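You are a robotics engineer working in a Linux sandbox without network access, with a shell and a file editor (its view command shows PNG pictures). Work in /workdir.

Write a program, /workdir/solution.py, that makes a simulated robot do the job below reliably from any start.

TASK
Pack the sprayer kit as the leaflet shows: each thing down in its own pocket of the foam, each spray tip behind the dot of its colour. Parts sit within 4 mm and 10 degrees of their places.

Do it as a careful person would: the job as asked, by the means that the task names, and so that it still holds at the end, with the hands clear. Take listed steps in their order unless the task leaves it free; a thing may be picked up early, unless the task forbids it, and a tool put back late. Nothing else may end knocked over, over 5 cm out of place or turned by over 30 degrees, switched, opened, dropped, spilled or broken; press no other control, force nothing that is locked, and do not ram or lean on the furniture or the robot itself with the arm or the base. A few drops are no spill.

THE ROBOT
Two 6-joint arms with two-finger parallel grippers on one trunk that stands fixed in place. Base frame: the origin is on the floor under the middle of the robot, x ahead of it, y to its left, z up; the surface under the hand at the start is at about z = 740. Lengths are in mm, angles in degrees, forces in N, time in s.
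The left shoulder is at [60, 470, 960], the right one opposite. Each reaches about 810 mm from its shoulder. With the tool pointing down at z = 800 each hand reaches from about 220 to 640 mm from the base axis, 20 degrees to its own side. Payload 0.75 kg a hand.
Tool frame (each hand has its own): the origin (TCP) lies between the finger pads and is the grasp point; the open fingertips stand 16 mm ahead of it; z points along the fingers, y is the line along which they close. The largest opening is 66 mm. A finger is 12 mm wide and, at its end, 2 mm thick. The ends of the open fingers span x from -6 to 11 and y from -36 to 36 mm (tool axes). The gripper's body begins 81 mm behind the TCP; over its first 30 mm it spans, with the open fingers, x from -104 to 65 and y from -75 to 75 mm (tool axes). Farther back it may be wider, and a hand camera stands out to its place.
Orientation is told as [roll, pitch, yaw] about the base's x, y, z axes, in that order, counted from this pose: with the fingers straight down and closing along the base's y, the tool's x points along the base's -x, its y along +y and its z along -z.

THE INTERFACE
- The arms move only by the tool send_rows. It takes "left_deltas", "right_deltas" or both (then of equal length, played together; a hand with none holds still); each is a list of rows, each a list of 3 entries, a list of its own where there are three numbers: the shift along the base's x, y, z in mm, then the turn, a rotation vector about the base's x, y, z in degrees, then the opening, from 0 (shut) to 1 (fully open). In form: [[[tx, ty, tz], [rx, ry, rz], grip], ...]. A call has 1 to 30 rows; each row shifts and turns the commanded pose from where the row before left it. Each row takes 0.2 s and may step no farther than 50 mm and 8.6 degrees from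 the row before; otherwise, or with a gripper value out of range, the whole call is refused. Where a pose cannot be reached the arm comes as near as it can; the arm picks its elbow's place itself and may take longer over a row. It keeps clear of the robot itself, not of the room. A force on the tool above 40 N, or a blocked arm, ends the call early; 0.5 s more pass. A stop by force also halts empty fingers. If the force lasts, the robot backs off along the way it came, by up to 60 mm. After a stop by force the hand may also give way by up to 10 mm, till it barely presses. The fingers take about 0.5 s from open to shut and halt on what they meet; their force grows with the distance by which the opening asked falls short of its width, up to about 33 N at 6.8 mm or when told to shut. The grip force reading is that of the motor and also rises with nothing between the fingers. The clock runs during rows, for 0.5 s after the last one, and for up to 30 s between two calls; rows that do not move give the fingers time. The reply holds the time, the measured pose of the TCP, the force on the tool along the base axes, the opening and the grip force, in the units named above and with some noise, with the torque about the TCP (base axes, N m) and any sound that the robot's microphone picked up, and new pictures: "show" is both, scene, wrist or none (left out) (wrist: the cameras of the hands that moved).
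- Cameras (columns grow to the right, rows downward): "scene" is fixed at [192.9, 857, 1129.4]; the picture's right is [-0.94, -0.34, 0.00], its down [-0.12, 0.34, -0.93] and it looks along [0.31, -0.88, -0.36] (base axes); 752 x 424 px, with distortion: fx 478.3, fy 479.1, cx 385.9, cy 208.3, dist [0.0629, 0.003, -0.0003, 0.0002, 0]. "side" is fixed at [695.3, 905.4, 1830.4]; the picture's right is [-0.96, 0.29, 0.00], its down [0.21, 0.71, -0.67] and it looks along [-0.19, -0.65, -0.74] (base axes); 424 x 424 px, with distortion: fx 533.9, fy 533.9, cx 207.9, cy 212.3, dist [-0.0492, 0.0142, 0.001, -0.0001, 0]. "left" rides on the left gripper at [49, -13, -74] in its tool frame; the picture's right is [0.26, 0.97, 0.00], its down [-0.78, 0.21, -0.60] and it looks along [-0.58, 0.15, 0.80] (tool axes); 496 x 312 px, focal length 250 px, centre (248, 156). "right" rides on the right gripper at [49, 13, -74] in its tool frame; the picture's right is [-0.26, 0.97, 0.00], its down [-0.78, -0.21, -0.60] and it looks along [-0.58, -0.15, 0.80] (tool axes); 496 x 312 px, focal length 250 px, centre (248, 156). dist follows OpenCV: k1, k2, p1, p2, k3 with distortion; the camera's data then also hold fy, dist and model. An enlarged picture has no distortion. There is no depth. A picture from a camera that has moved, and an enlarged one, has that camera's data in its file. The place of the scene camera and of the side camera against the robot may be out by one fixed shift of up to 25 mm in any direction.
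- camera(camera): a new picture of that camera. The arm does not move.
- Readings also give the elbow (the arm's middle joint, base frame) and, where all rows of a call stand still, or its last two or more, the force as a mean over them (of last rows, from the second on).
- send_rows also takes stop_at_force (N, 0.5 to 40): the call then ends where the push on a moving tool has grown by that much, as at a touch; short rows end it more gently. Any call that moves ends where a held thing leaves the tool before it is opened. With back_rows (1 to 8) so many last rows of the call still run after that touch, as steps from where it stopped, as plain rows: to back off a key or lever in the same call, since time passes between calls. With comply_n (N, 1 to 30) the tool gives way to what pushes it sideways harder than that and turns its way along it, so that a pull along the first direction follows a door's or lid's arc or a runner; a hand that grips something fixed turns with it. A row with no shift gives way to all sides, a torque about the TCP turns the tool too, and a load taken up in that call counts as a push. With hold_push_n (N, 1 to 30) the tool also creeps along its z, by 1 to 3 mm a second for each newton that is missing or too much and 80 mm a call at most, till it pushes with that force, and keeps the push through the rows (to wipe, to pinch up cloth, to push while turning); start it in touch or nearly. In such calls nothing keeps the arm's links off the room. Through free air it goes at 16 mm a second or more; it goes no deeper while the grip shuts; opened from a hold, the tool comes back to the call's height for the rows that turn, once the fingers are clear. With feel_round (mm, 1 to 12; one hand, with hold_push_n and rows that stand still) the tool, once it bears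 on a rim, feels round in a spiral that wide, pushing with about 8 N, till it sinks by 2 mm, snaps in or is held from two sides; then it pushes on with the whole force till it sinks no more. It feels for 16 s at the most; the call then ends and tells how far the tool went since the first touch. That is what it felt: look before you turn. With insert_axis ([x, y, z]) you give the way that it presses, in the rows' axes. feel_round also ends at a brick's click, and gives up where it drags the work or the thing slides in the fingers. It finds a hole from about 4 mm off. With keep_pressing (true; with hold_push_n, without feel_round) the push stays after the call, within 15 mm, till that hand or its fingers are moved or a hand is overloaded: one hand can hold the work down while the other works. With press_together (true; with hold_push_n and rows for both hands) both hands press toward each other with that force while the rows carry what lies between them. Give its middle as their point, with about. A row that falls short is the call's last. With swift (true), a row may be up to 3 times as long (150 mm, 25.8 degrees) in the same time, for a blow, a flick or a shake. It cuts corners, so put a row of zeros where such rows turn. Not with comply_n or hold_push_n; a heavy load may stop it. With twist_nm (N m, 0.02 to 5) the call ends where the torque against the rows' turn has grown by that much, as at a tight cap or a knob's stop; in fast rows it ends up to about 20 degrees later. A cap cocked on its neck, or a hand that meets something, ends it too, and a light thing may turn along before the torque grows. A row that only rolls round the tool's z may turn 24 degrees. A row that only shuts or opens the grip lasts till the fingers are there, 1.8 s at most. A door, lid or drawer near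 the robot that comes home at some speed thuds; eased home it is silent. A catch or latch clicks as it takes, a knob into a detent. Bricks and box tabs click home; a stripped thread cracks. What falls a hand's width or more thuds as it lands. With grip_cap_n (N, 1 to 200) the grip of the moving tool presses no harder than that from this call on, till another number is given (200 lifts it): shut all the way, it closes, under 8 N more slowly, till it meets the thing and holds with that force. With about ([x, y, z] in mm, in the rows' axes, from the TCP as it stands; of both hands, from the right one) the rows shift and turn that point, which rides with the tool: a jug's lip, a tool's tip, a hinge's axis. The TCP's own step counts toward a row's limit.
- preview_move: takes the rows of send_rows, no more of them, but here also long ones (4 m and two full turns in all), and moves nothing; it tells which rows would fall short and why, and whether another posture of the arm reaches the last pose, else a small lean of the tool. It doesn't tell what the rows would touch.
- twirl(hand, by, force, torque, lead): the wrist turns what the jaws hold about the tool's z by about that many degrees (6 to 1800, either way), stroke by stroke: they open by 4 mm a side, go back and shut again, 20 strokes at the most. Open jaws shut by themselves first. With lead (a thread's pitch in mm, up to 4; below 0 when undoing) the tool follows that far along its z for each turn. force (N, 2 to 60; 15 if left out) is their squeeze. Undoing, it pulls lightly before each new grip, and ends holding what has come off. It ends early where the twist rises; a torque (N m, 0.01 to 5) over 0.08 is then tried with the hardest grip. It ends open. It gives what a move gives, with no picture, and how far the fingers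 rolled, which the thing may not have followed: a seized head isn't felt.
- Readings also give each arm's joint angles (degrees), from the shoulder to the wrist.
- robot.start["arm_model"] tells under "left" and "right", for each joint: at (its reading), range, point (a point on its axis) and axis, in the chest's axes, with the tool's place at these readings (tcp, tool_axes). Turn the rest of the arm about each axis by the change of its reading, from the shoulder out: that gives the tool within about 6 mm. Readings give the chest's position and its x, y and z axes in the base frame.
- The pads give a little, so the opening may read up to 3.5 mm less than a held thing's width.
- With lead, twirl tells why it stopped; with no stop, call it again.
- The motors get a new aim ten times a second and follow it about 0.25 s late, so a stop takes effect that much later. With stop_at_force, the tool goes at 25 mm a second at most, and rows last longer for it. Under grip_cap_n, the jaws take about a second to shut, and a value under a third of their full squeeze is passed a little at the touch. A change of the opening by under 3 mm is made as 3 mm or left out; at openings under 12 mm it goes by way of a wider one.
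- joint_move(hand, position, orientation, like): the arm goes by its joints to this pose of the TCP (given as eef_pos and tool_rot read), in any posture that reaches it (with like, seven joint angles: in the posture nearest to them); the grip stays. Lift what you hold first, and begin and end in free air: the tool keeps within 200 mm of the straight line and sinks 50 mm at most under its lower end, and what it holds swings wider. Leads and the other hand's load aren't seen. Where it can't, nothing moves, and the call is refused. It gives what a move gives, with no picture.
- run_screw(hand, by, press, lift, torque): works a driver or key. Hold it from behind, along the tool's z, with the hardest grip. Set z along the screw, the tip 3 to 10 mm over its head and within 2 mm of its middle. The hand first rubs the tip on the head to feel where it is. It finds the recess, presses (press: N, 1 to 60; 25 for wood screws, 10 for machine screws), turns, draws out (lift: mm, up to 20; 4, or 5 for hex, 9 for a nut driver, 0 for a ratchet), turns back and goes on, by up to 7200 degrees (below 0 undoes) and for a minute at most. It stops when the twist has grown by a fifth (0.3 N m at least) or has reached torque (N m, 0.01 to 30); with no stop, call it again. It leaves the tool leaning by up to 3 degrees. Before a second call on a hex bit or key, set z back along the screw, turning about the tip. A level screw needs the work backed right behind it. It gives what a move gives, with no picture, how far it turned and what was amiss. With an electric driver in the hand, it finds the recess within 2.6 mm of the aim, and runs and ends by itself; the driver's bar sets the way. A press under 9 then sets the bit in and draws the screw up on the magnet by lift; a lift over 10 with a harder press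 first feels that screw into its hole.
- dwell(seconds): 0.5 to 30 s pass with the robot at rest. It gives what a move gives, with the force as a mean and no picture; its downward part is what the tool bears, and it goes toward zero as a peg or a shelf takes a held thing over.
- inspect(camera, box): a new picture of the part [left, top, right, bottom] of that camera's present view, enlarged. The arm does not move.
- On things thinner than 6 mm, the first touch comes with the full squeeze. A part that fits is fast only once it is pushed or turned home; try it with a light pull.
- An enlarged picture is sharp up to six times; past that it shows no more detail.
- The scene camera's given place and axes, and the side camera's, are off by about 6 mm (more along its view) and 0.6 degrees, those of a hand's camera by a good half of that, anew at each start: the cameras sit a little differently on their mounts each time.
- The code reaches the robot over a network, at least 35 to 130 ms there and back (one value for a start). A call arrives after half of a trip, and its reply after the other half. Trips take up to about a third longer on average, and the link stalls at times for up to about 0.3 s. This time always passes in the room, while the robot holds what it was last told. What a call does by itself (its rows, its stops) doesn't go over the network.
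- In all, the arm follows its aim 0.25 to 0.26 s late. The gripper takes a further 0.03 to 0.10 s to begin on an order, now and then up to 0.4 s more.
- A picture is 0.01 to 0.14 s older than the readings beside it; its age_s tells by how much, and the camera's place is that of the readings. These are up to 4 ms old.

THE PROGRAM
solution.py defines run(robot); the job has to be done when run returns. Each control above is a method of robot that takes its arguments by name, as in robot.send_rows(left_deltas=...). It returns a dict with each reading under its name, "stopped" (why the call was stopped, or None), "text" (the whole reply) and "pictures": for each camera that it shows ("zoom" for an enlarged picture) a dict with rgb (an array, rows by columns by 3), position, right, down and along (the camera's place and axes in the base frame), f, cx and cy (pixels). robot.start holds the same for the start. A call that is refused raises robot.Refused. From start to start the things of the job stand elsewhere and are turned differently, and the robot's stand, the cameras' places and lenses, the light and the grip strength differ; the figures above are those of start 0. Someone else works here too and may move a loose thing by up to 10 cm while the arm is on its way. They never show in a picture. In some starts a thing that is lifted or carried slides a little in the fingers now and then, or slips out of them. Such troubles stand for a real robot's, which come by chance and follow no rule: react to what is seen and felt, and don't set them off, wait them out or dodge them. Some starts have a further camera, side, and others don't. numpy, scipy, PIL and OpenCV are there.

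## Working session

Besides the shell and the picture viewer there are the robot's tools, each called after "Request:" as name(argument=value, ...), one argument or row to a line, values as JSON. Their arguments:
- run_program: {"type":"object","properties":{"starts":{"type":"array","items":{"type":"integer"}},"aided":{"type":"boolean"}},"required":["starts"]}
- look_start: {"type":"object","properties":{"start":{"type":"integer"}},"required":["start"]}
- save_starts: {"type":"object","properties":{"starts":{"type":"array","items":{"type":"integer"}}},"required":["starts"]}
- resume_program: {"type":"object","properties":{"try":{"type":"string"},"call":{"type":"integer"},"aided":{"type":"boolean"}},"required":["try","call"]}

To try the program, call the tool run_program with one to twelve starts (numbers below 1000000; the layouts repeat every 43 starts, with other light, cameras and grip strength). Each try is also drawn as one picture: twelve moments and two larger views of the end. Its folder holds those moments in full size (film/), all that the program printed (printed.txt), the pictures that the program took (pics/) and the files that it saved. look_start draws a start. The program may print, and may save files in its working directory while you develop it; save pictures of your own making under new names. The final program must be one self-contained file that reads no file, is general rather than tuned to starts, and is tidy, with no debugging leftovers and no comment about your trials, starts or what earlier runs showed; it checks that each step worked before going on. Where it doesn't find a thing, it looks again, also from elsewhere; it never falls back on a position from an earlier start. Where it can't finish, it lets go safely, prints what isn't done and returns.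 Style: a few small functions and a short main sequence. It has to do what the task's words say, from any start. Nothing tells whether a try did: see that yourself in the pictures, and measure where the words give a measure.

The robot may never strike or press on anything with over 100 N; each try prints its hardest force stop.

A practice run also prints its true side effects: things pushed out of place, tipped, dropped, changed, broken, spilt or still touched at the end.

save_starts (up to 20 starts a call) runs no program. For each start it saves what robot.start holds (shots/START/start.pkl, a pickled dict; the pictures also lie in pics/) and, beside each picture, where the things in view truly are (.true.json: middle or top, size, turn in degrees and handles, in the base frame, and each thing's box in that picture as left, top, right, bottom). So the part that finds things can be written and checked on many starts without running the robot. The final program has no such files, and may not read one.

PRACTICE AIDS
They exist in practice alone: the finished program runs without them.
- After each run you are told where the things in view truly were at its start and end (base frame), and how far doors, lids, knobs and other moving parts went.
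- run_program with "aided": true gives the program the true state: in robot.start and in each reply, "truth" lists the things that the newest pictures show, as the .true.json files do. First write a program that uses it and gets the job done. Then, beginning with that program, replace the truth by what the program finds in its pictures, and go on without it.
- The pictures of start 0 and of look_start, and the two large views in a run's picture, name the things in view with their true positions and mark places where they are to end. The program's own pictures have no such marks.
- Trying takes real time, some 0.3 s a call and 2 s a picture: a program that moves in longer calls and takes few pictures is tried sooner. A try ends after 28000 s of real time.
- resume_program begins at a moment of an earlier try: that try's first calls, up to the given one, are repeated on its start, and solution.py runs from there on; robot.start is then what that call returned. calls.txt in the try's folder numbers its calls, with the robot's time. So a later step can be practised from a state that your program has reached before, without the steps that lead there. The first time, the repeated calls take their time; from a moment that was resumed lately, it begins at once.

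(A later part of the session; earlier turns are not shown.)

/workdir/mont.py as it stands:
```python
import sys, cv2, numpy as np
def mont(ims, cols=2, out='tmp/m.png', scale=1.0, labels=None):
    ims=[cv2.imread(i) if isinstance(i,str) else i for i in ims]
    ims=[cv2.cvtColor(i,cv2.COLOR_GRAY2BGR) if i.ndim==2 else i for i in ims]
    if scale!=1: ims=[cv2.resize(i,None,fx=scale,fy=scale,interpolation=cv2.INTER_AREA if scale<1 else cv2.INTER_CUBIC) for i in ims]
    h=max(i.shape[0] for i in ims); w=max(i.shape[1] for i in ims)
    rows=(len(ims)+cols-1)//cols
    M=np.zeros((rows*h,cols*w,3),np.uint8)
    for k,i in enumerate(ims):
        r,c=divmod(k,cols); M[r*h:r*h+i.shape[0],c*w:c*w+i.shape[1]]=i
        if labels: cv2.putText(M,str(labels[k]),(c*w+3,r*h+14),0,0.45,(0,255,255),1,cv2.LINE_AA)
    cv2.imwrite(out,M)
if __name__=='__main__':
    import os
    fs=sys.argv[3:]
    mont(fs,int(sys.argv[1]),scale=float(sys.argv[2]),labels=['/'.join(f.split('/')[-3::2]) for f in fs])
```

```bash
cd /workdir; ls runs runs/004*; cat runs/004*/printed.txt
```

```text
runs:
002_start1
003_start0
004_start2

runs/004_start2:
calls.txt
film
film.png
log.pkl
pics
printed.txt
solution.py
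time_s: 0.0
left_eef_pos: [280.7, 74.1, 1069.2]
left_tool_rot: [0.7, 0.4, -0.1]
left_ft_force: [-0.5, -0.1, -0.7]
left_torque: [0.01, -0.06, 0.0]
left_width: 66.0
left_grasp_force: 0.2
left_joint angles: [60.9, 20.3, 0.0, 60.4, 0.0, 100.1, 60.8]
left_elbow: [138.0, 330.0, 1221.0]
right_eef_pos: [389.9, -281.9, 1002.9]
right_tool_rot: [-0.3, 0.5, 0.1]
right_ft_force: [0.0, -0.6, 1.0]
right_torque: [-0.01, 0.01, -0.01]
right_width: 66.0
right_grasp_force: 0.0
right_joint angles: [29.7, 5.1, 0.0, 94.6, 0.0, 80.9, 29.6]
right_elbow: [135.0, -427.1, 1253.1]
chest position: [0.0, 0.1, 960.1]
chest axes: [[1.0, -0.0002, 0.0], [0.0002, 1.0, 0.0], [0.0, 0.0, 1.0]]
time_s: 2.4
left_eef_pos: [300.0, 398.9, 1056.4]
left_tool_rot: [-0.5, 0.4, -0.1]
left_ft_force: [10.4, -2.5, 5.9]
left_torque: [0.08, 0.1, 0.0]
left_width: 66.0
left_grasp_force: 0.1
left_joint angles: [16.0, -20.4, 0.0, 111.5, 0.6, 89.2, 15.9]
left_elbow: [13.0, 483.2, 1262.0]
right_eef_pos: [390.2, -282.1, 1003.0]
right_tool_rot: [-0.5, 0.4, 0.1]
right_ft_force: [-0.9, -0.9, -1.3]
right_torque: [0.12, -0.08, 0.05]
right_width: 66.0
right_grasp_force: 0.0
right_joint angles: [29.8, 5.1, 0.0, 94.6, -0.2, 80.9, 29.6]
right_elbow: [135.0, -427.1, 1253.1]
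left joints allow a turn about the tool's z of: [190.0, -160.0]
chest position: [0.0, 0.1, 960.1]
chest axes: [[1.0, 0.0, 0.0], [0.0, 1.0, 0.0], [0.0, 0.0, 1.0]]
dict_keys(['stopped', 'text', 'time_s', 'left_eef_pos', 'left_tool_rot', 'left_ft_force', 'left_torque', 'left_width', 'left_grasp_force', 'left_joint angles', 'left_elbow', 'right_eef_pos', 'right_tool_rot', 'right_ft_force', 'right_torque', 'right_width', 'right_grasp_force', 'right_joint angles', 'right_elbow', "left joints allow a turn about the tool's z of", 'chest position', 'chest axes', 'truth', 'pictures'])
(array([ 0. , -1.1,  6.4]), array([-0.5,  0.4, -0.1]))
time_s: 3.7
left_eef_pos: [299.2, 400.9, 1055.7]
left_tool_rot: [-0.5, 0.5, 0.1]
left_ft_force: [9.6, -4.5, 5.9]
left_mean force: [9.75, -3.81, 5.6]
left_torque: [0.11, 0.17, 0.05]
left_width: 66.0
left_grasp_force: 0.1
left_joint angles: [15.6, -20.6, 0.0, 111.8, 0.7, 89.2, 15.6]
left_elbow: [12.0, 483.1, 1261.8]
right_eef_pos: [390.2, -282.0, 1003.1]
right_tool_rot: [-0.5, 0.4, 0.1]
right_ft_force: [-2.0, -1.4, -0.8]
right_mean force: [-1.51, -1.89, -1.39]
right_torque: [0.11, -0.04, 0.0]
right_width: 66.0
right_grasp_force: 0.0
right_joint angles: [29.8, 5.1, 0.0, 94.6, -0.2, 80.9, 29.6]
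right_elbow: [135.0, -427.1, 1253.1]
left joints allow a turn about the tool's z of: [190.0, -160.0]
chest position: [0.0, 0.1, 960.1]
chest axes: [[1.0, 0.0, 0.0], [0.0, 1.0, 0.0], [0.0, 0.0, 1.0]]
(array([-0.8,  0.9,  5.7]), array([-0.5,  0.5,  0.1]))
(array([-1. ,  1. ,  5.5]), array([-0.5,  0.5,  0.1]))
[np.float64(396.0), np.float64(-131.0), 1050] (array([ 0.9, -0.7,  1.6]), array([ 0.6,  0.1, -0.6])) [ 44.9  35.1   0.   39.9   0.6 114.7   0.4] [-16.4 -16.7  -9.7] 7.3 1.139326572418213
[np.float64(336.0), np.float64(-191.0), 1000] (array([ 2.1,  0.8, -7.7]), array([-0.6,  1.5, -0.2])) [44.9  8.9  0.  91.8  0.6 80.9 -0.4] [12.8 11.   2.4] 9.1 2.928147792816162
[np.float64(396.0), np.float64(-181.0), 950] (array([-1.9,  0.2,  1.3]), array([0.4, 0.1, 0.2])) [40.7 28.9  0.  70.6  0.3 95.3 -0.3] [-15.  -11.1  -4.3] 10.7 4.497638940811157
[np.float64(336.0), np.float64(-161.0), 950] (array([ 0.5, -1.6, -9.3]), array([-0.6,  1.2, -0.1])) [47.8 14.7  0.  93.7  0.5 73.  -0.5] [10.8 12.4  0.4] 12.5 6.269278287887573
[np.float64(396.0), np.float64(-231.0), 900] (array([-2.2, -0.3,  6.4]), array([ 0.9, -0.4,  0.3])) [35.3 15.2  0.  99.9  0.6 64.1 -0.6] [1.4 1.4 4.8] 14.3 7.938377857208252
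[np.float64(396.0), np.float64(-231.0), 900] (array([-3.2, -1.3,  2.3]), array([ 0.5,  1. , -0. ])) [ 35.   16.1   0.   99.6   1.   64.9 -60.8] [-10.5  -7.1  -0.6] 17.1 9.920193910598755
[np.float64(396.0), np.float64(-231.0), 900] (array([-0.6, -0.7,  1.9]), array([-0.3, -0.4, -0. ])) [35.6 16.1  0.  99.6 -0.5 64.2 60.4] [-0.9 -0.5  1.2] 21.3 12.723769664764404
[np.float64(436.0), np.float64(-91.0), 1000] (array([ 0.1, -2.4, -1.1]), array([-0.9, -0.5, -0.1])) [ 45.4  29.3   0.   60.   -1.   81.  100.2] [-14.5 -15.8  -5.8] 23.5 14.702428102493286
[np.float64(436.0), np.float64(-91.0), 1000] (array([  1.8,  -0.2, -17.7]), array([-2.9,  1.8, -0.3])) [ 45.4  24.8   0.   71.7  -0.9  66.8 150.6] [ 9.   7.4 -1.5] 26.1 16.907883167266846
(array([-1.6,  0.1, -5. ]), array([ 0.1,  1.3, -0.1]))
0 1 [ 398.4 -350.   895.1] (array([-2.6,  0. , -4.9]), array([ 0.1,  1.3, -0.1])) [ 19.3   8.8   0.  111.7   0.6  60.7  -1. ] [ 6.5  3.4 -4.5]
0 1 [ 398.7 -350.3  895.4] (array([-3.3, -0.3, -4.6]), array([ 0.1,  1.2, -0.1])) [ 19.2   8.8   0.  111.7   0.6  60.7  -1.1] [ 3.   2.2 -4.1]
0 1 [ 398.9 -350.5  895.6] (array([-4.1, -0.5, -4.4]), array([ 0.1,  1.2, -0.1])) [ 19.1   8.8   0.  111.7   0.6  60.7  -1.1] [-4.3 -0.5 -5.4]
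0 1 [ 399.5 -350.7  895.8] (array([-4.5, -0.7, -4.2]), array([ 0.1,  1.1, -0.1])) [ 19.1   8.8   0.  111.6   0.6  60.7  -1.2] [-4.1  0.2 -5.4]
0 1 [ 401.4 -350.6  897.4] (array([-3.6, -0.6, -2.6]), array([ 0.2,  0.8, -0.1])) [ 19.    8.8   0.  111.3   0.6  60.7  -1.3] [-5.9 -1.  -5.6]
0 1 [ 402.5 -350.6  898.1] (array([-3.5, -0.6, -1.9]), array([ 0.3,  0.7, -0.1])) [ 18.9   8.8   0.  111.1   0.6  60.7  -1.3] [-6.2 -1.6 -4.5]
0 -1 [ 402.7 -350.6  898.3] (array([-2.3, -0.6, -1.7]), array([ 0.3,  0.6, -0.1])) [ 18.9   8.8   0.  111.1   0.6  60.7  -1.3] [-2.  -0.3 -2.4]
0 -1 [ 402.8 -350.6  898.4] (array([-1.2, -0.6, -1.6]), array([ 0.3,  0.6, -0.1])) [ 18.9   8.8   0.  111.1   0.6  60.7  -1.3] [ 2.5  1.7 -1.4]
0 -1 [ 402.7 -350.6  898.4] (array([-0.3, -0.6, -1.6]), array([ 0.3,  0.6, -0.1])) [ 18.9   8.8   0.  111.1   0.6  60.7  -1.3] [7.3 2.7 0. ]
0 -1 [ 402.3 -350.8  898.2] (array([ 0.3, -0.8, -1.8]), array([ 0.3,  0.7, -0.1])) [ 18.9   8.8   0.  111.2   0.6  60.7  -1.3] [10.   3.6  0.1]
0 -1 [ 401.4 -351.1  897.7] (array([ 0.4, -1.1, -2.3]), array([ 0.2,  0.8, -0.1])) [ 18.9   8.7   0.  111.3   0.6  60.7  -1.3] [10.2  3.5  0. ]
0 -1 [ 399.9 -351.7  896.3] (array([-0.1, -1.7, -3.7]), array([ 0.1,  1.1, -0.1])) [ 18.9   8.7   0.  111.6   0.6  60.7  -1.3] [12.8  3.5 -2.5]
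0 -1 [ 398.8 -351.9  895.8] (array([-0.2, -1.9, -4.2]), array([ 0.1,  1.2, -0.2])) [ 18.9   8.7   0.  111.7   0.6  60.7  -1.2] [13.1  3.2 -1.2]
0 -1 [ 397.9 -351.8  895.5] (array([-0.1, -1.8, -4.5]), array([ 0.1,  1.3, -0.2])) [ 19.    8.6   0.  111.9   0.6  60.7  -1.2] [13.5  4.4 -2.5]
0 -1 [ 396.7 -352.   895.2] (array([-0.3, -2. , -4.8]), array([ 0. ,  1.4, -0.1])) [ 19.    8.5   0.  112.2   0.6  60.7  -1.2] [14.1  4.  -1.8]
0 3 [ 396.7 -352.   895.3] (array([-3.3, -2. , -4.7]), array([ 0.1,  1.3, -0.1])) [ 19.    8.5   0.  112.2   0.6  60.7  -1.2] [ 0.6  0.  -5.4]
0 3 [ 399.1 -351.1  897.2] (array([-3.9, -1.1, -2.8]), array([ 0.2,  0.9, -0.1])) [ 19.    8.5   0.  111.8   0.6  60.7  -1.2] [-4.6 -2.4 -4.6]
0 -3 [ 399.3 -351.1  897.4] (array([-0.7, -1.1, -2.6]), array([ 0.2,  0.9, -0.1])) [ 19.    8.5   0.  111.7   0.6  60.7  -1.2] [ 7.9  1.9 -1.9]
1 1 [ 399.1 -350.6  897.4] (array([-0.9, -1.6, -2.6]), array([ 0.2,  0.9, -0.1])) [ 19.1   8.4   0.  111.7   0.6  60.7  -1.1] [ 5.   0.7 -2. ]
1 1 [ 399.  -350.2  897.6] (array([-1. , -2.2, -2.4]), array([ 0.2,  0.9, -0.1])) [ 19.2   8.4   0.  111.7   0.6  60.7  -1. ] [ 6.6  0.3 -2.9]
1 1 [ 398.4 -349.   897.4] (array([-1.6, -2. , -2.6]), array([ 0.2,  0.9, -0.2])) [ 19.4   8.4   0.  111.7   0.6  60.7  -0.8] [ 3.4  0.9 -2.5]
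1 1 [ 398.4 -348.2  897.7] (array([-1.6, -2.2, -2.3]), array([ 0.2,  0.8, -0.2])) [ 19.5   8.4   0.  111.7   0.6  60.7  -0.6] [-0.7 -0.3 -3.9]
1 1 [ 398.1 -347.6  898. ] (array([-1.9, -2.6, -2. ]), array([ 0.2,  0.8, -0.2])) [ 19.6   8.4   0.  111.7   0.6  60.7  -0.5] [-1.4 -1.4 -4.1]
1 1 [ 398.2 -346.8  898.2] (array([-1.8, -2.8, -1.8]), array([ 0.2,  0.8, -0.2])) [ 19.8   8.4   0.  111.7   0.6  60.7  -0.3] [-1.6 -2.9 -4.2]
1 -1 [ 398.3 -346.5  898.3] (array([-1.7, -1.5, -1.7]), array([ 0.2,  0.8, -0.2])) [ 19.8   8.4   0.  111.7   0.6  60.7  -0.3] [ 0.  -0.7 -4. ]
1 -1 [ 398.3 -346.5  898.4] (array([-1.7, -0.5, -1.6]), array([ 0.3,  0.7, -0.2])) [ 19.8   8.4   0.  111.7   0.6  60.7  -0.3] [ 2.3  0.9 -2.5]
1 -1 [ 398.5 -346.9  898.4] (array([-1.5,  0.1, -1.6]), array([ 0.3,  0.7, -0.2])) [ 19.7   8.4   0.  111.7   0.6  60.7  -0.5] [ 7.4  4.3 -0.8]
1 -1 [ 398.5 -347.5  898.2] (array([-1.5,  0.5, -1.8]), array([ 0.3,  0.7, -0.1])) [ 19.6   8.4   0.  111.7   0.6  60.7  -0.6] [ 7.6  3.9 -0.9]
1 -1 [ 398.8 -348.4  898.3] (array([-1.2,  0.6, -1.7]), array([ 0.3,  0.7, -0.1])) [ 19.4   8.3   0.  111.7   0.6  60.7  -0.8] [9.2 3.5 0.4]
1 -1 [ 398.8 -349.3  898.4] (array([-1.2,  0.7, -1.6]), array([ 0.3,  0.7, -0.1])) [ 19.3   8.3   0.  111.7   0.6  60.7  -0.9] [ 7.9  3.8 -0.7]
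1 -1 [ 399.3 -350.7  898.1] (array([-0.7,  0.3, -1.9]), array([ 0.3,  0.7, -0.1])) [ 19.1   8.3   0.  111.7   0.6  60.6  -1.1] [9.7 3.2 0. ]
1 -1 [ 399.4 -351.9  898.2] (array([-0.6,  0.1, -1.8]), array([ 0.2,  0.8, -0.1])) [ 18.9   8.3   0.  111.8   0.6  60.6  -1.3] [10.2  3.8  0.8]
1 -1 [ 399.3 -352.1  898.2] (array([-0.7,  0.9, -1.8]), array([ 0.2,  0.8, -0.1])) [ 18.9   8.3   0.  111.8   0.6  60.6  -1.3] [ 9.3  4.  -0.2]
1 3 [ 399.2 -351.9  898.2] (array([-0.8, -1.9, -1.8]), array([ 0.2,  0.8, -0.2])) [ 18.9   8.3   0.  111.8   0.6  60.6  -1.2] [ 3.7  0.6 -3.4]
1 3 [ 398.5 -349.4  898.2] (array([-1.5, -2.4, -1.8]), array([ 0.2,  0.8, -0.2])) [ 19.3   8.3   0.  111.8   0.6  60.6  -0.9] [-2.4 -1.  -3.9]
1 -3 [ 398.7 -349.7  898.3] (array([-1.3,  0.3, -1.7]), array([ 0.3,  0.7, -0.1])) [ 19.2   8.3   0.  111.8   0.6  60.6  -1. ] [ 7.3  4.2 -0.5]
2 1 [ 398.7 -349.8  898.3] (array([-1.3,  0.2, -2.7]), array([ 0.3,  0.7, -0.1])) [ 19.2   8.3   0.  111.8   0.6  60.6  -1. ] [ 4.1  2.1 -3.3]
2 1 [ 398.5 -349.9  898.4] (array([-1.5,  0.1, -3.6]), array([ 0.2,  0.8, -0.1])) [ 19.2   8.2   0.  111.8   0.6  60.7  -1. ] [ 3.2  1.5 -4.5]
2 1 [ 397.9 -350.1  898.4] (array([-2.1, -0.1, -4.6]), array([ 0.2,  0.9, -0.1])) [ 19.2   8.2   0.  111.8   0.6  60.9  -1. ] [ 2.5  1.4 -5.8]
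2 1 [ 397.4 -350.4  898.6] (array([-2.6, -0.4, -5.4]), array([ 0.1,  1.1, -0.1])) [ 19.2   8.2   0.  111.8   0.6  61.1  -1. ] [ 0.7  1.  -6.1]
2 1 [ 397.  -350.6  899.1] (array([-3. , -0.6, -5.9]), array([ 0.1,  1.3, -0.1])) [ 19.2   8.2   0.  111.7   0.6  61.3  -1. ] [-0.2  0.6 -8.8]
2 1 [ 396.5 -350.8  899.3] (array([-3.5, -0.8, -6.7]), array([ 0. ,  1.4, -0.1])) [ 19.2   8.2   0.  111.7   0.6  61.5  -1. ] [ 2.   1.6 -8.9]
2 -1 [ 396.6 -350.8  899.6] (array([-3.4, -0.8, -5.4]), array([ 0. ,  1.4, -0.1])) [ 19.2   8.2   0.  111.7   0.6  61.5  -1. ] [ 2.9  2.8 -5.4]
2 -1 [ 396.7 -350.8  899.8] (array([-3.3, -0.8, -4.2]), array([ 0. ,  1.4, -0.1])) [ 19.2   8.1   0.  111.7   0.6  61.5  -1. ] [ 3.6  2.5 -3.9]
2 -1 [ 397.2 -350.6  900. ] (array([-2.8, -0.6, -3. ]), array([ 0.1,  1.2, -0.1])) [ 19.2   8.1   0.  111.7   0.6  61.4  -1. ] [ 3.3  2.1 -2.3]
2 -1 [ 398.1 -350.6  899.9] (array([-1.9, -0.6, -2.1]), array([ 0.2,  1. , -0.1])) [ 19.2   8.1   0.  111.7   0.6  61.2  -1. ] [ 6.4  1.9 -0.9]
2 -1 [ 398.5 -350.4  899.9] (array([-1.5, -0.4, -1.1]), array([ 0.2,  0.9, -0.1])) [ 19.2   8.1   0.  111.7   0.6  61.1  -1. ] [ 3.   1.8 -1.3]
2 -1 [ 398.8 -350.4  900. ] (array([-1.2, -0.4,  0. ]), array([ 0.3,  0.7, -0.1])) [ 19.2   8.1   0.  111.7   0.6  60.9  -1. ] [8.  2.5 0.5]
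2 -1 [ 399.1 -350.3  899.7] (array([-0.9, -0.3,  0.7]), array([ 0.3,  0.6, -0.1])) [ 19.2   8.1   0.  111.7   0.6  60.7  -1. ] [8.6 3.8 2.1]
2 -1 [ 399.7 -350.   899.7] (array([-0.3,  0. ,  1.7]), array([ 0.4,  0.5, -0.1])) [ 19.2   8.1   0.  111.8   0.6  60.5  -1. ] [7.4 3.2 3.2]
2 -1 [ 400.2 -349.8  899.6] (array([0.2, 0.2, 2.6]), array([ 0.4,  0.3, -0.1])) [ 19.2   8.1   0.  111.8   0.6  60.3  -1. ] [5.9 2.6 2.4]
2 3 [ 400.  -349.9  899.5] (array([ 0. ,  0.1, -0.5]), array([ 0.4,  0.4, -0.1])) [ 19.2   8.1   0.  111.8   0.6  60.3  -1. ] [ 6.8  1.7 -1.5]
2 3 [ 398.1 -350.6  899.4] (array([-1.9, -0.6, -3.6]), array([ 0.2,  0.8, -0.1])) [ 19.2   8.1   0.  111.8   0.6  60.8  -1.1] [ 0.9  0.8 -5.4]
2 -3 [ 398.4 -350.6  899.5] (array([-1.6, -0.6, -0.5]), array([ 0.3,  0.7, -0.1])) [ 19.2   8.    0.  111.8   0.6  60.8  -1.1] [7.1 2.5 0.8]
0.75 50.0 0.1 73.2
0.5 33.0 0.0 74.7
0.25 17.0 0.1 76.1
0.1 6.0 0.0 77.6
0 0.0 26.1 78.9
1 65.6 0.1 80.6
```

```bash
cd /workdir; ls runs/004_start2/pics/*.png | tr '\n' ' ' | sed 's#runs/004_start2/pics/##g'; python mont.py 3 1.2 $(ls runs/004_start2/pics/*_right.png | sed -n '2,10p'); cp tmp/m.png tmp/a.png;  python mont.py 4 1 $(ls runs/004_start2/pics/*.png | tail -12)
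```

```text
000_left.png 000_right.png 000_scene.png 000_side.png 006_right.png 007_zoom.png 008_zoom.png 009_zoom.png 011_right.png 012_zoom.png 013_zoom.png 014_zoom.png 017_right.png 018_zoom.png 019_zoom.png 020_zoom.png 022_right.png 023_zoom.png 024_zoom.png 025_zoom.png 027_right.png 028_zoom.png 029_zoom.png 030_zoom.png 033_right.png 034_zoom.png 035_zoom.png 036_zoom.png 038_right.png 039_zoom.png 040_zoom.png 041_zoom.png 044_right.png 045_zoom.png 046_zoom.png 047_zoom.png 049_right.png 050_zoom.png 051_zoom.png 052_zoom.png 118_right.png 119_zoom.png 121_right.png 122_zoom.png 124_right.png 125_zoom.png 127_right.png 128_zoom.png 131_right.png 132_zoom.png 134_right.png 135_zoom.png 
```

View /workdir/tmp/a.png

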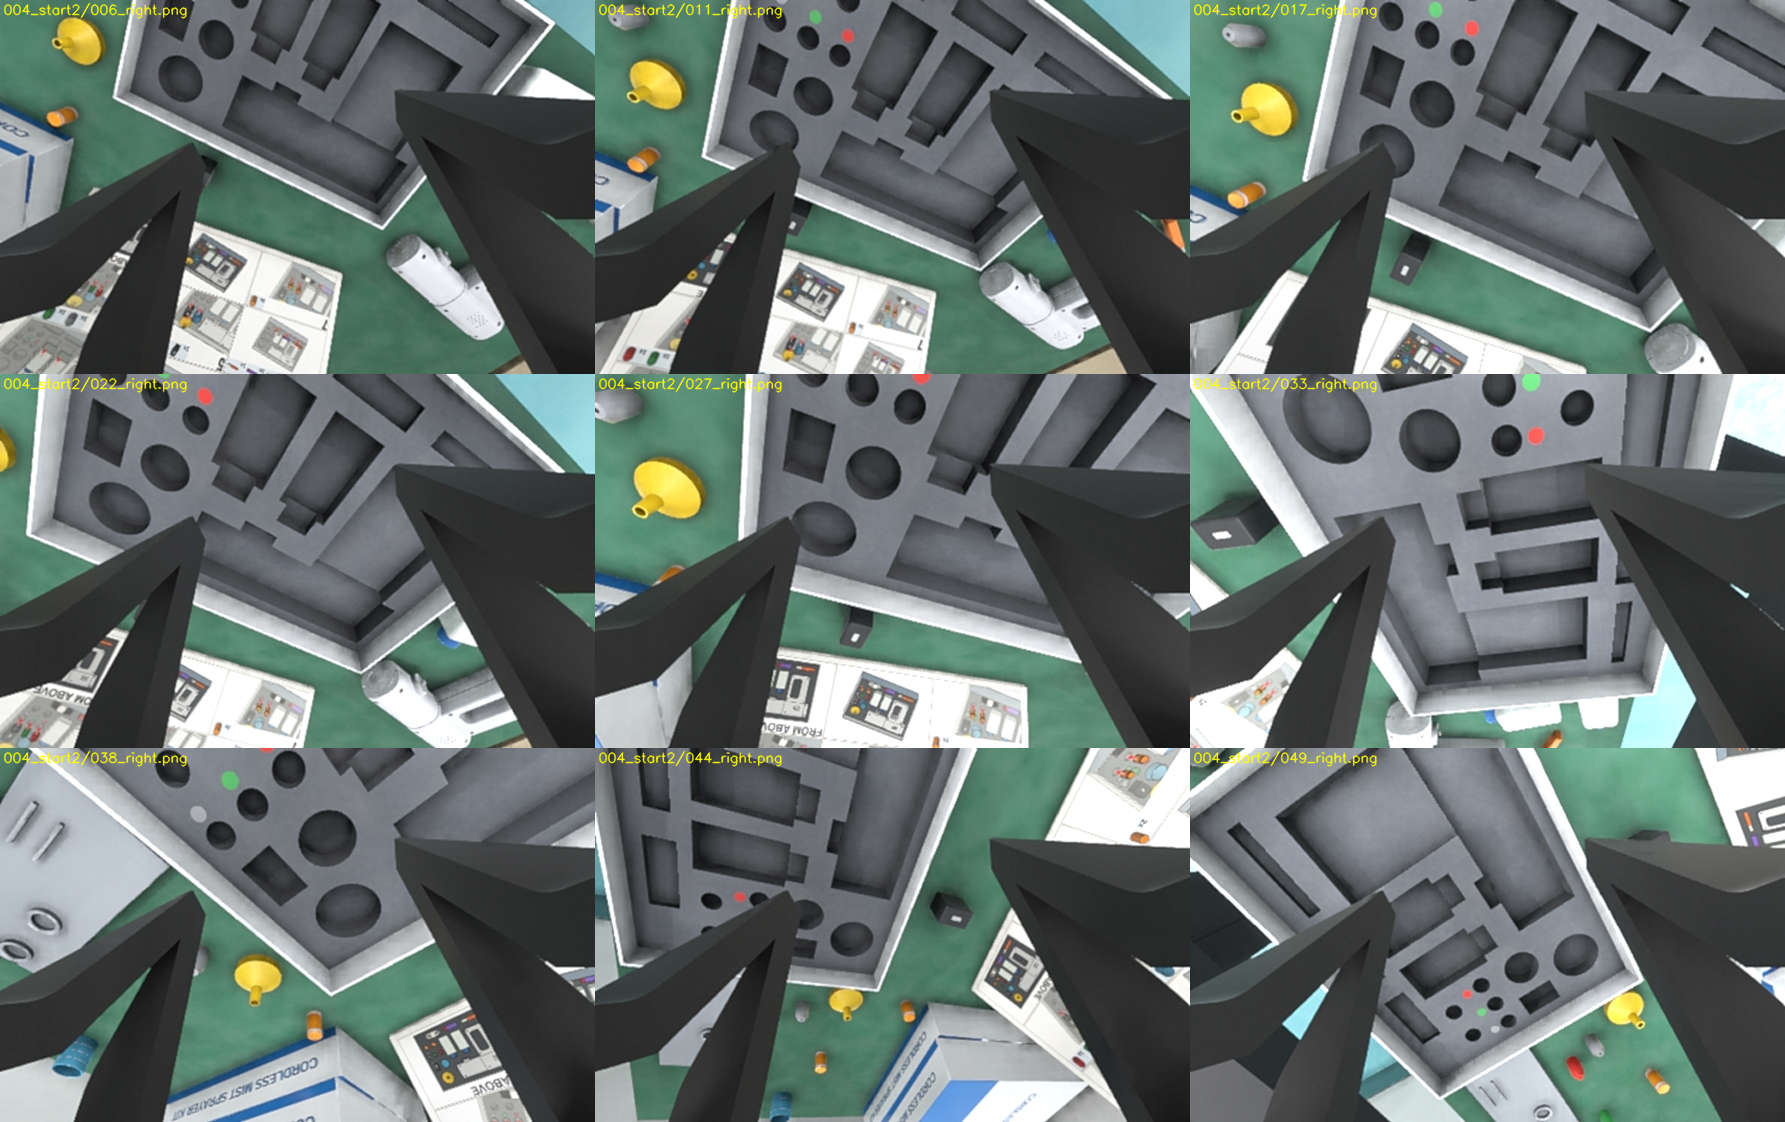

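View /workdir/tmp/m.png

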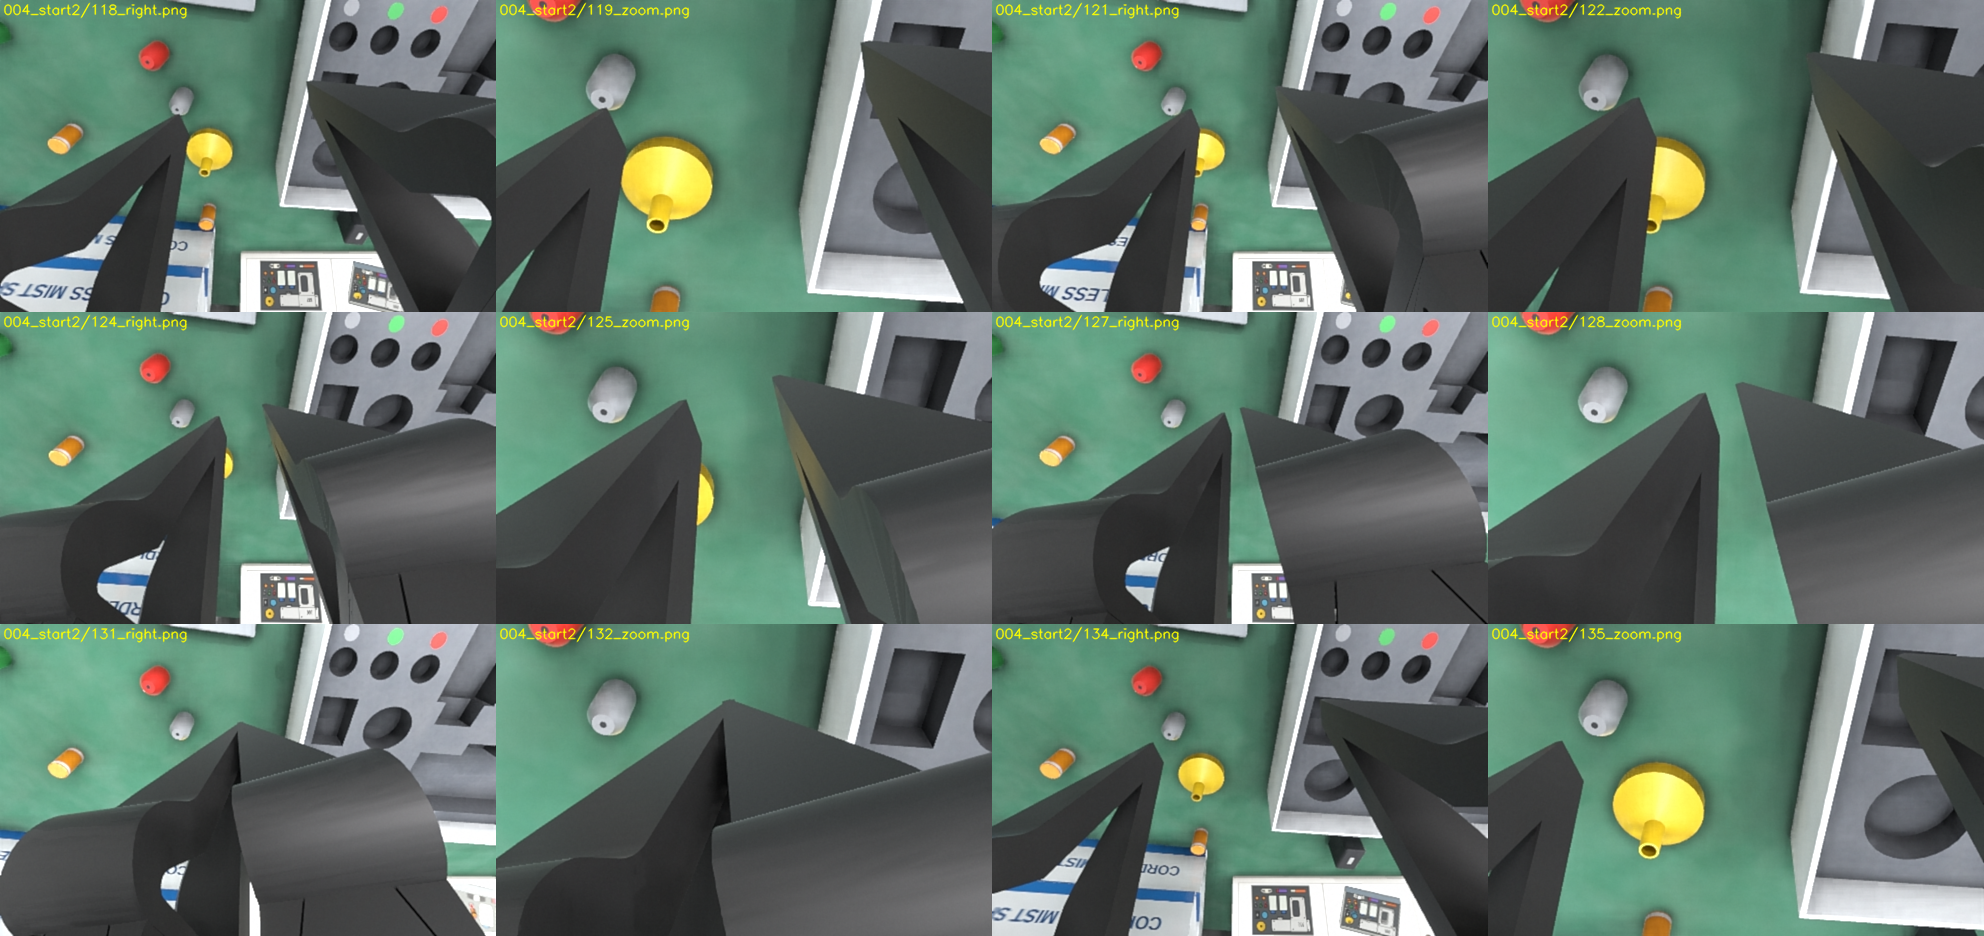

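```bash
cd /workdir; cat > dev/u.py <<'EOF'
import numpy as np, pickle, cv2, glob, sys
sys.path.insert(0,'/workdir')
from mont import mont
from scipy.spatial.transform import Rotation as Rot
from scipy.optimize import least_squares
from scipy.ndimage import map_coordinates
np.set_printoptions(precision=2,suppress=True,linewidth=170)
def rv(v): return Rot.from_rotvec(np.radians(np.asarray(v,float))).as_matrix()
def rvec(R): return np.degrees(Rot.from_matrix(R).as_rotvec())
def T(p=(0,0,0),R=np.eye(3)):
    M=np.eye(4); M[:3,:3]=R; M[:3,3]=p; return M
def camT(pic):
    R=np.array([pic['right'],pic['down'],pic['along']]).T; u,_,v=np.linalg.svd(R); return T(pic['position'],u@v)
def ap(M,P): return np.asarray(P)@M[:3,:3].T+M[:3,3]
def proj(pic,Pc): return Pc[...,:2]/Pc[...,2:]*pic['f']+[pic['cx'],pic['cy']]
inv=np.linalg.inv
def loadlog(run): return pickle.load(open(glob.glob(f'/workdir/runs/{run}*/log.pkl')[0],'rb'))
def groups(L):
    G=[];last=L[0][2]
    for n,k,r in L[1:]:
        if n=='note': continue
        if 'time_s' in r and any(s+'_eef_pos' in r for s in('left','right')): last=r
        if n=='camera': G.append(dict(side=k['camera'],read=last,pics=[r['pictures'][k['camera']]]))
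        if n=='inspect' and G: G[-1]['pics'].append(r['pictures']['zoom'])
    return G
EOF
cat > tmp/b1.py <<'EOF'
import sys; sys.path.insert(0,'dev')
from u import *
L=loadlog('004'); G=groups(L)
print([ (n,list(r.keys())) for n,k,r in L if n=='camera'][0])
B=T([396,-131,740],rv([0,0,-88]))
# initial rim fit from hand clicks, view 0 (montage scale 1.2)
pic=G[0]['pics'][0]
C=np.array([[179,134,64],[-179,134,64],[-179,-134,64]],float)
uv=np.array([[113,98],[383,228],[556,22]])/1.2
M0=inv(camT(pic))@B
def res(x):
    M=T(x[:3],rv(x[3:]))@M0
    return np.r_[(proj(pic,ap(M,C))-uv).ravel(),x[:3]*.01,x[3:]*.01]
x=least_squares(res,np.zeros(6)).x; print(x); M=T(x[:3],rv(x[3:]))@M0
def rect(pics,M,z,s=4):
    X,Y=np.meshgrid(np.arange(-190,190,1/s),np.arange(145,-145,-1/s)); P=ap(M,np.dstack([X,Y,0*X+z]))
    out=np.zeros(X.shape+(3,),np.uint8)
    for p in pics:
        q=proj(p,P).astype(np.float32); im=cv2.remap(p['rgb'][...,::-1].copy(),q[...,0],q[...,1],cv2.INTER_CUBIC); ok=(q>1).all(-1)&(q[...,0]<494)&(q[...,1]<310); out[ok]=im[ok]
    return out
cv2.imwrite('tmp/m.png',rect(G[0]['pics'],M,40))
for p in G[0]['pics']: print(p['f'],p['cx'],p['cy'])
EOF
python tmp/b1.py
```

```text
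('camera', ['stopped', 'text', 'taken', 'truth', 'pictures'])
[-2.85  3.34 -1.77  1.93  1.66  0.06]
249.7 248.0 156.0
499.5 496.0 312.0
499.5 0.0 312.0
499.5 248.0 156.0
```

View /workdir/tmp/m.png

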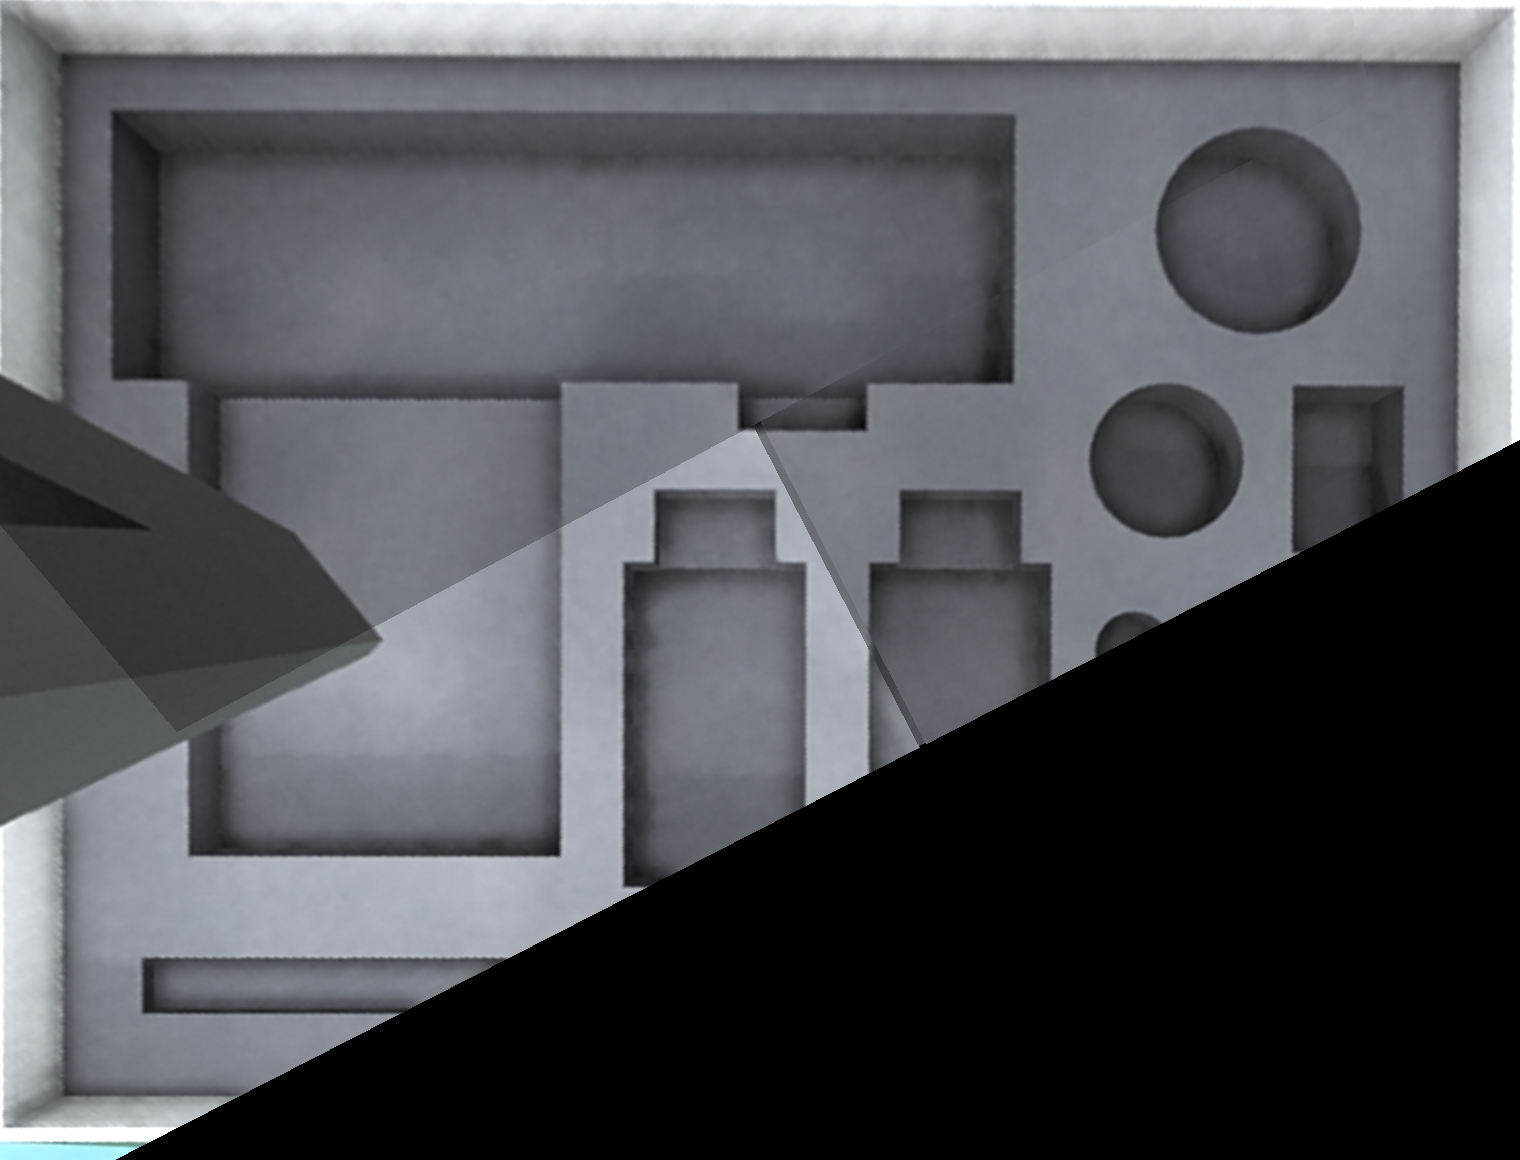

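```bash
cd /workdir; sed -i "s/return Pc\[...,:2\]\/Pc\[...,2:\]\*pic\['f'\]+\[pic\['cx'\],pic\['cy'\]\]/return Pc[...,:2]\/Pc[...,2:]*pic['f']+[pic['cx']-.5,pic['cy']-.5]/" dev/u.py; cat >> dev/u.py <<'EOF'
def rect(pics,M,z,s=4,lim=(-190,190,-145,145)):
    X,Y=np.meshgrid(np.arange(lim[0],lim[1],1/s),np.arange(lim[3],lim[2],-1/s)); P=ap(M,np.dstack([X,Y,0*X+z]))
    out=np.zeros(X.shape+(3,),np.uint8)
    for p in pics:
        q=proj(p,P).astype(np.float32); h,w=p['rgb'].shape[:2]; im=cv2.remap(p['rgb'][...,::-1].copy(),q[...,0],q[...,1],cv2.INTER_CUBIC); ok=(q>1).all(-1)&(q[...,0]<w-2)&(q[...,1]<h-2)&(P[...,2]>0); out[ok]=im[ok]
    return out
def grid(im,s,lim,step=10):
    im=im.copy()
    for x in range(int(np.ceil(lim[0]/step))*step,int(lim[1]),step):
        u=int((x-lim[0])*s)
        for y in range(int(np.ceil(lim[2]/step))*step,int(lim[3]),step):
            v=int((lim[3]-y)*s); cv2.circle(im,(u,v),1,(0,255,255),-1)
        if x%(2*step)==0: cv2.putText(im,str(x),(u-8,12),0,0.4,(0,0,255),1)
    for y in range(int(np.ceil(lim[2]/step))*step,int(lim[3]),step):
        if y%(2*step)==0: cv2.putText(im,str(y),(0,int((lim[3]-y)*s)+4),0,0.4,(0,0,255),1)
    return im
EOF
cat > tmp/b2.py <<'EOF'
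import sys; sys.path.insert(0,'dev')
from u import *
L=loadlog('004'); G=groups(L)
B=T([396,-131,740],rv([0,0,-88]))
pic=G[8]['pics'][0]
C=np.array([[179,134,64],[179,-134,64],[124.5,87.5,40],[101.5,30,40],[-142.5,-69,40]],float)
uv=(np.array([[1643,979],[1440,1099],[1576,955],[1521,968],[1277,817]])-[1190,748])/1.2
M0=inv(camT(pic))@B
def res(x):
    M=T(x[:3],rv(x[3:]))@M0
    return np.r_[(proj(pic,ap(M,C))-uv).ravel(),x[:3]*.01,x[3:]*.01]
x=least_squares(res,np.zeros(6)).x; print(x,res(x)); M=T(x[:3],rv(x[3:]))@M0
lim=(-190,190,-145,145)
cv2.imwrite('tmp/m.png',grid(rect(G[8]['pics'],M,40,4),4,lim))
EOF
python tmp/b2.py
```

```text
[ 3.42 -2.58 -0.4   0.25 -2.09 -0.59] [ 0.   -0.06 -0.39  0.02 -0.11  0.2   0.53 -0.39 -0.04  0.18  0.03 -0.03 -0.    0.   -0.02 -0.01]
```

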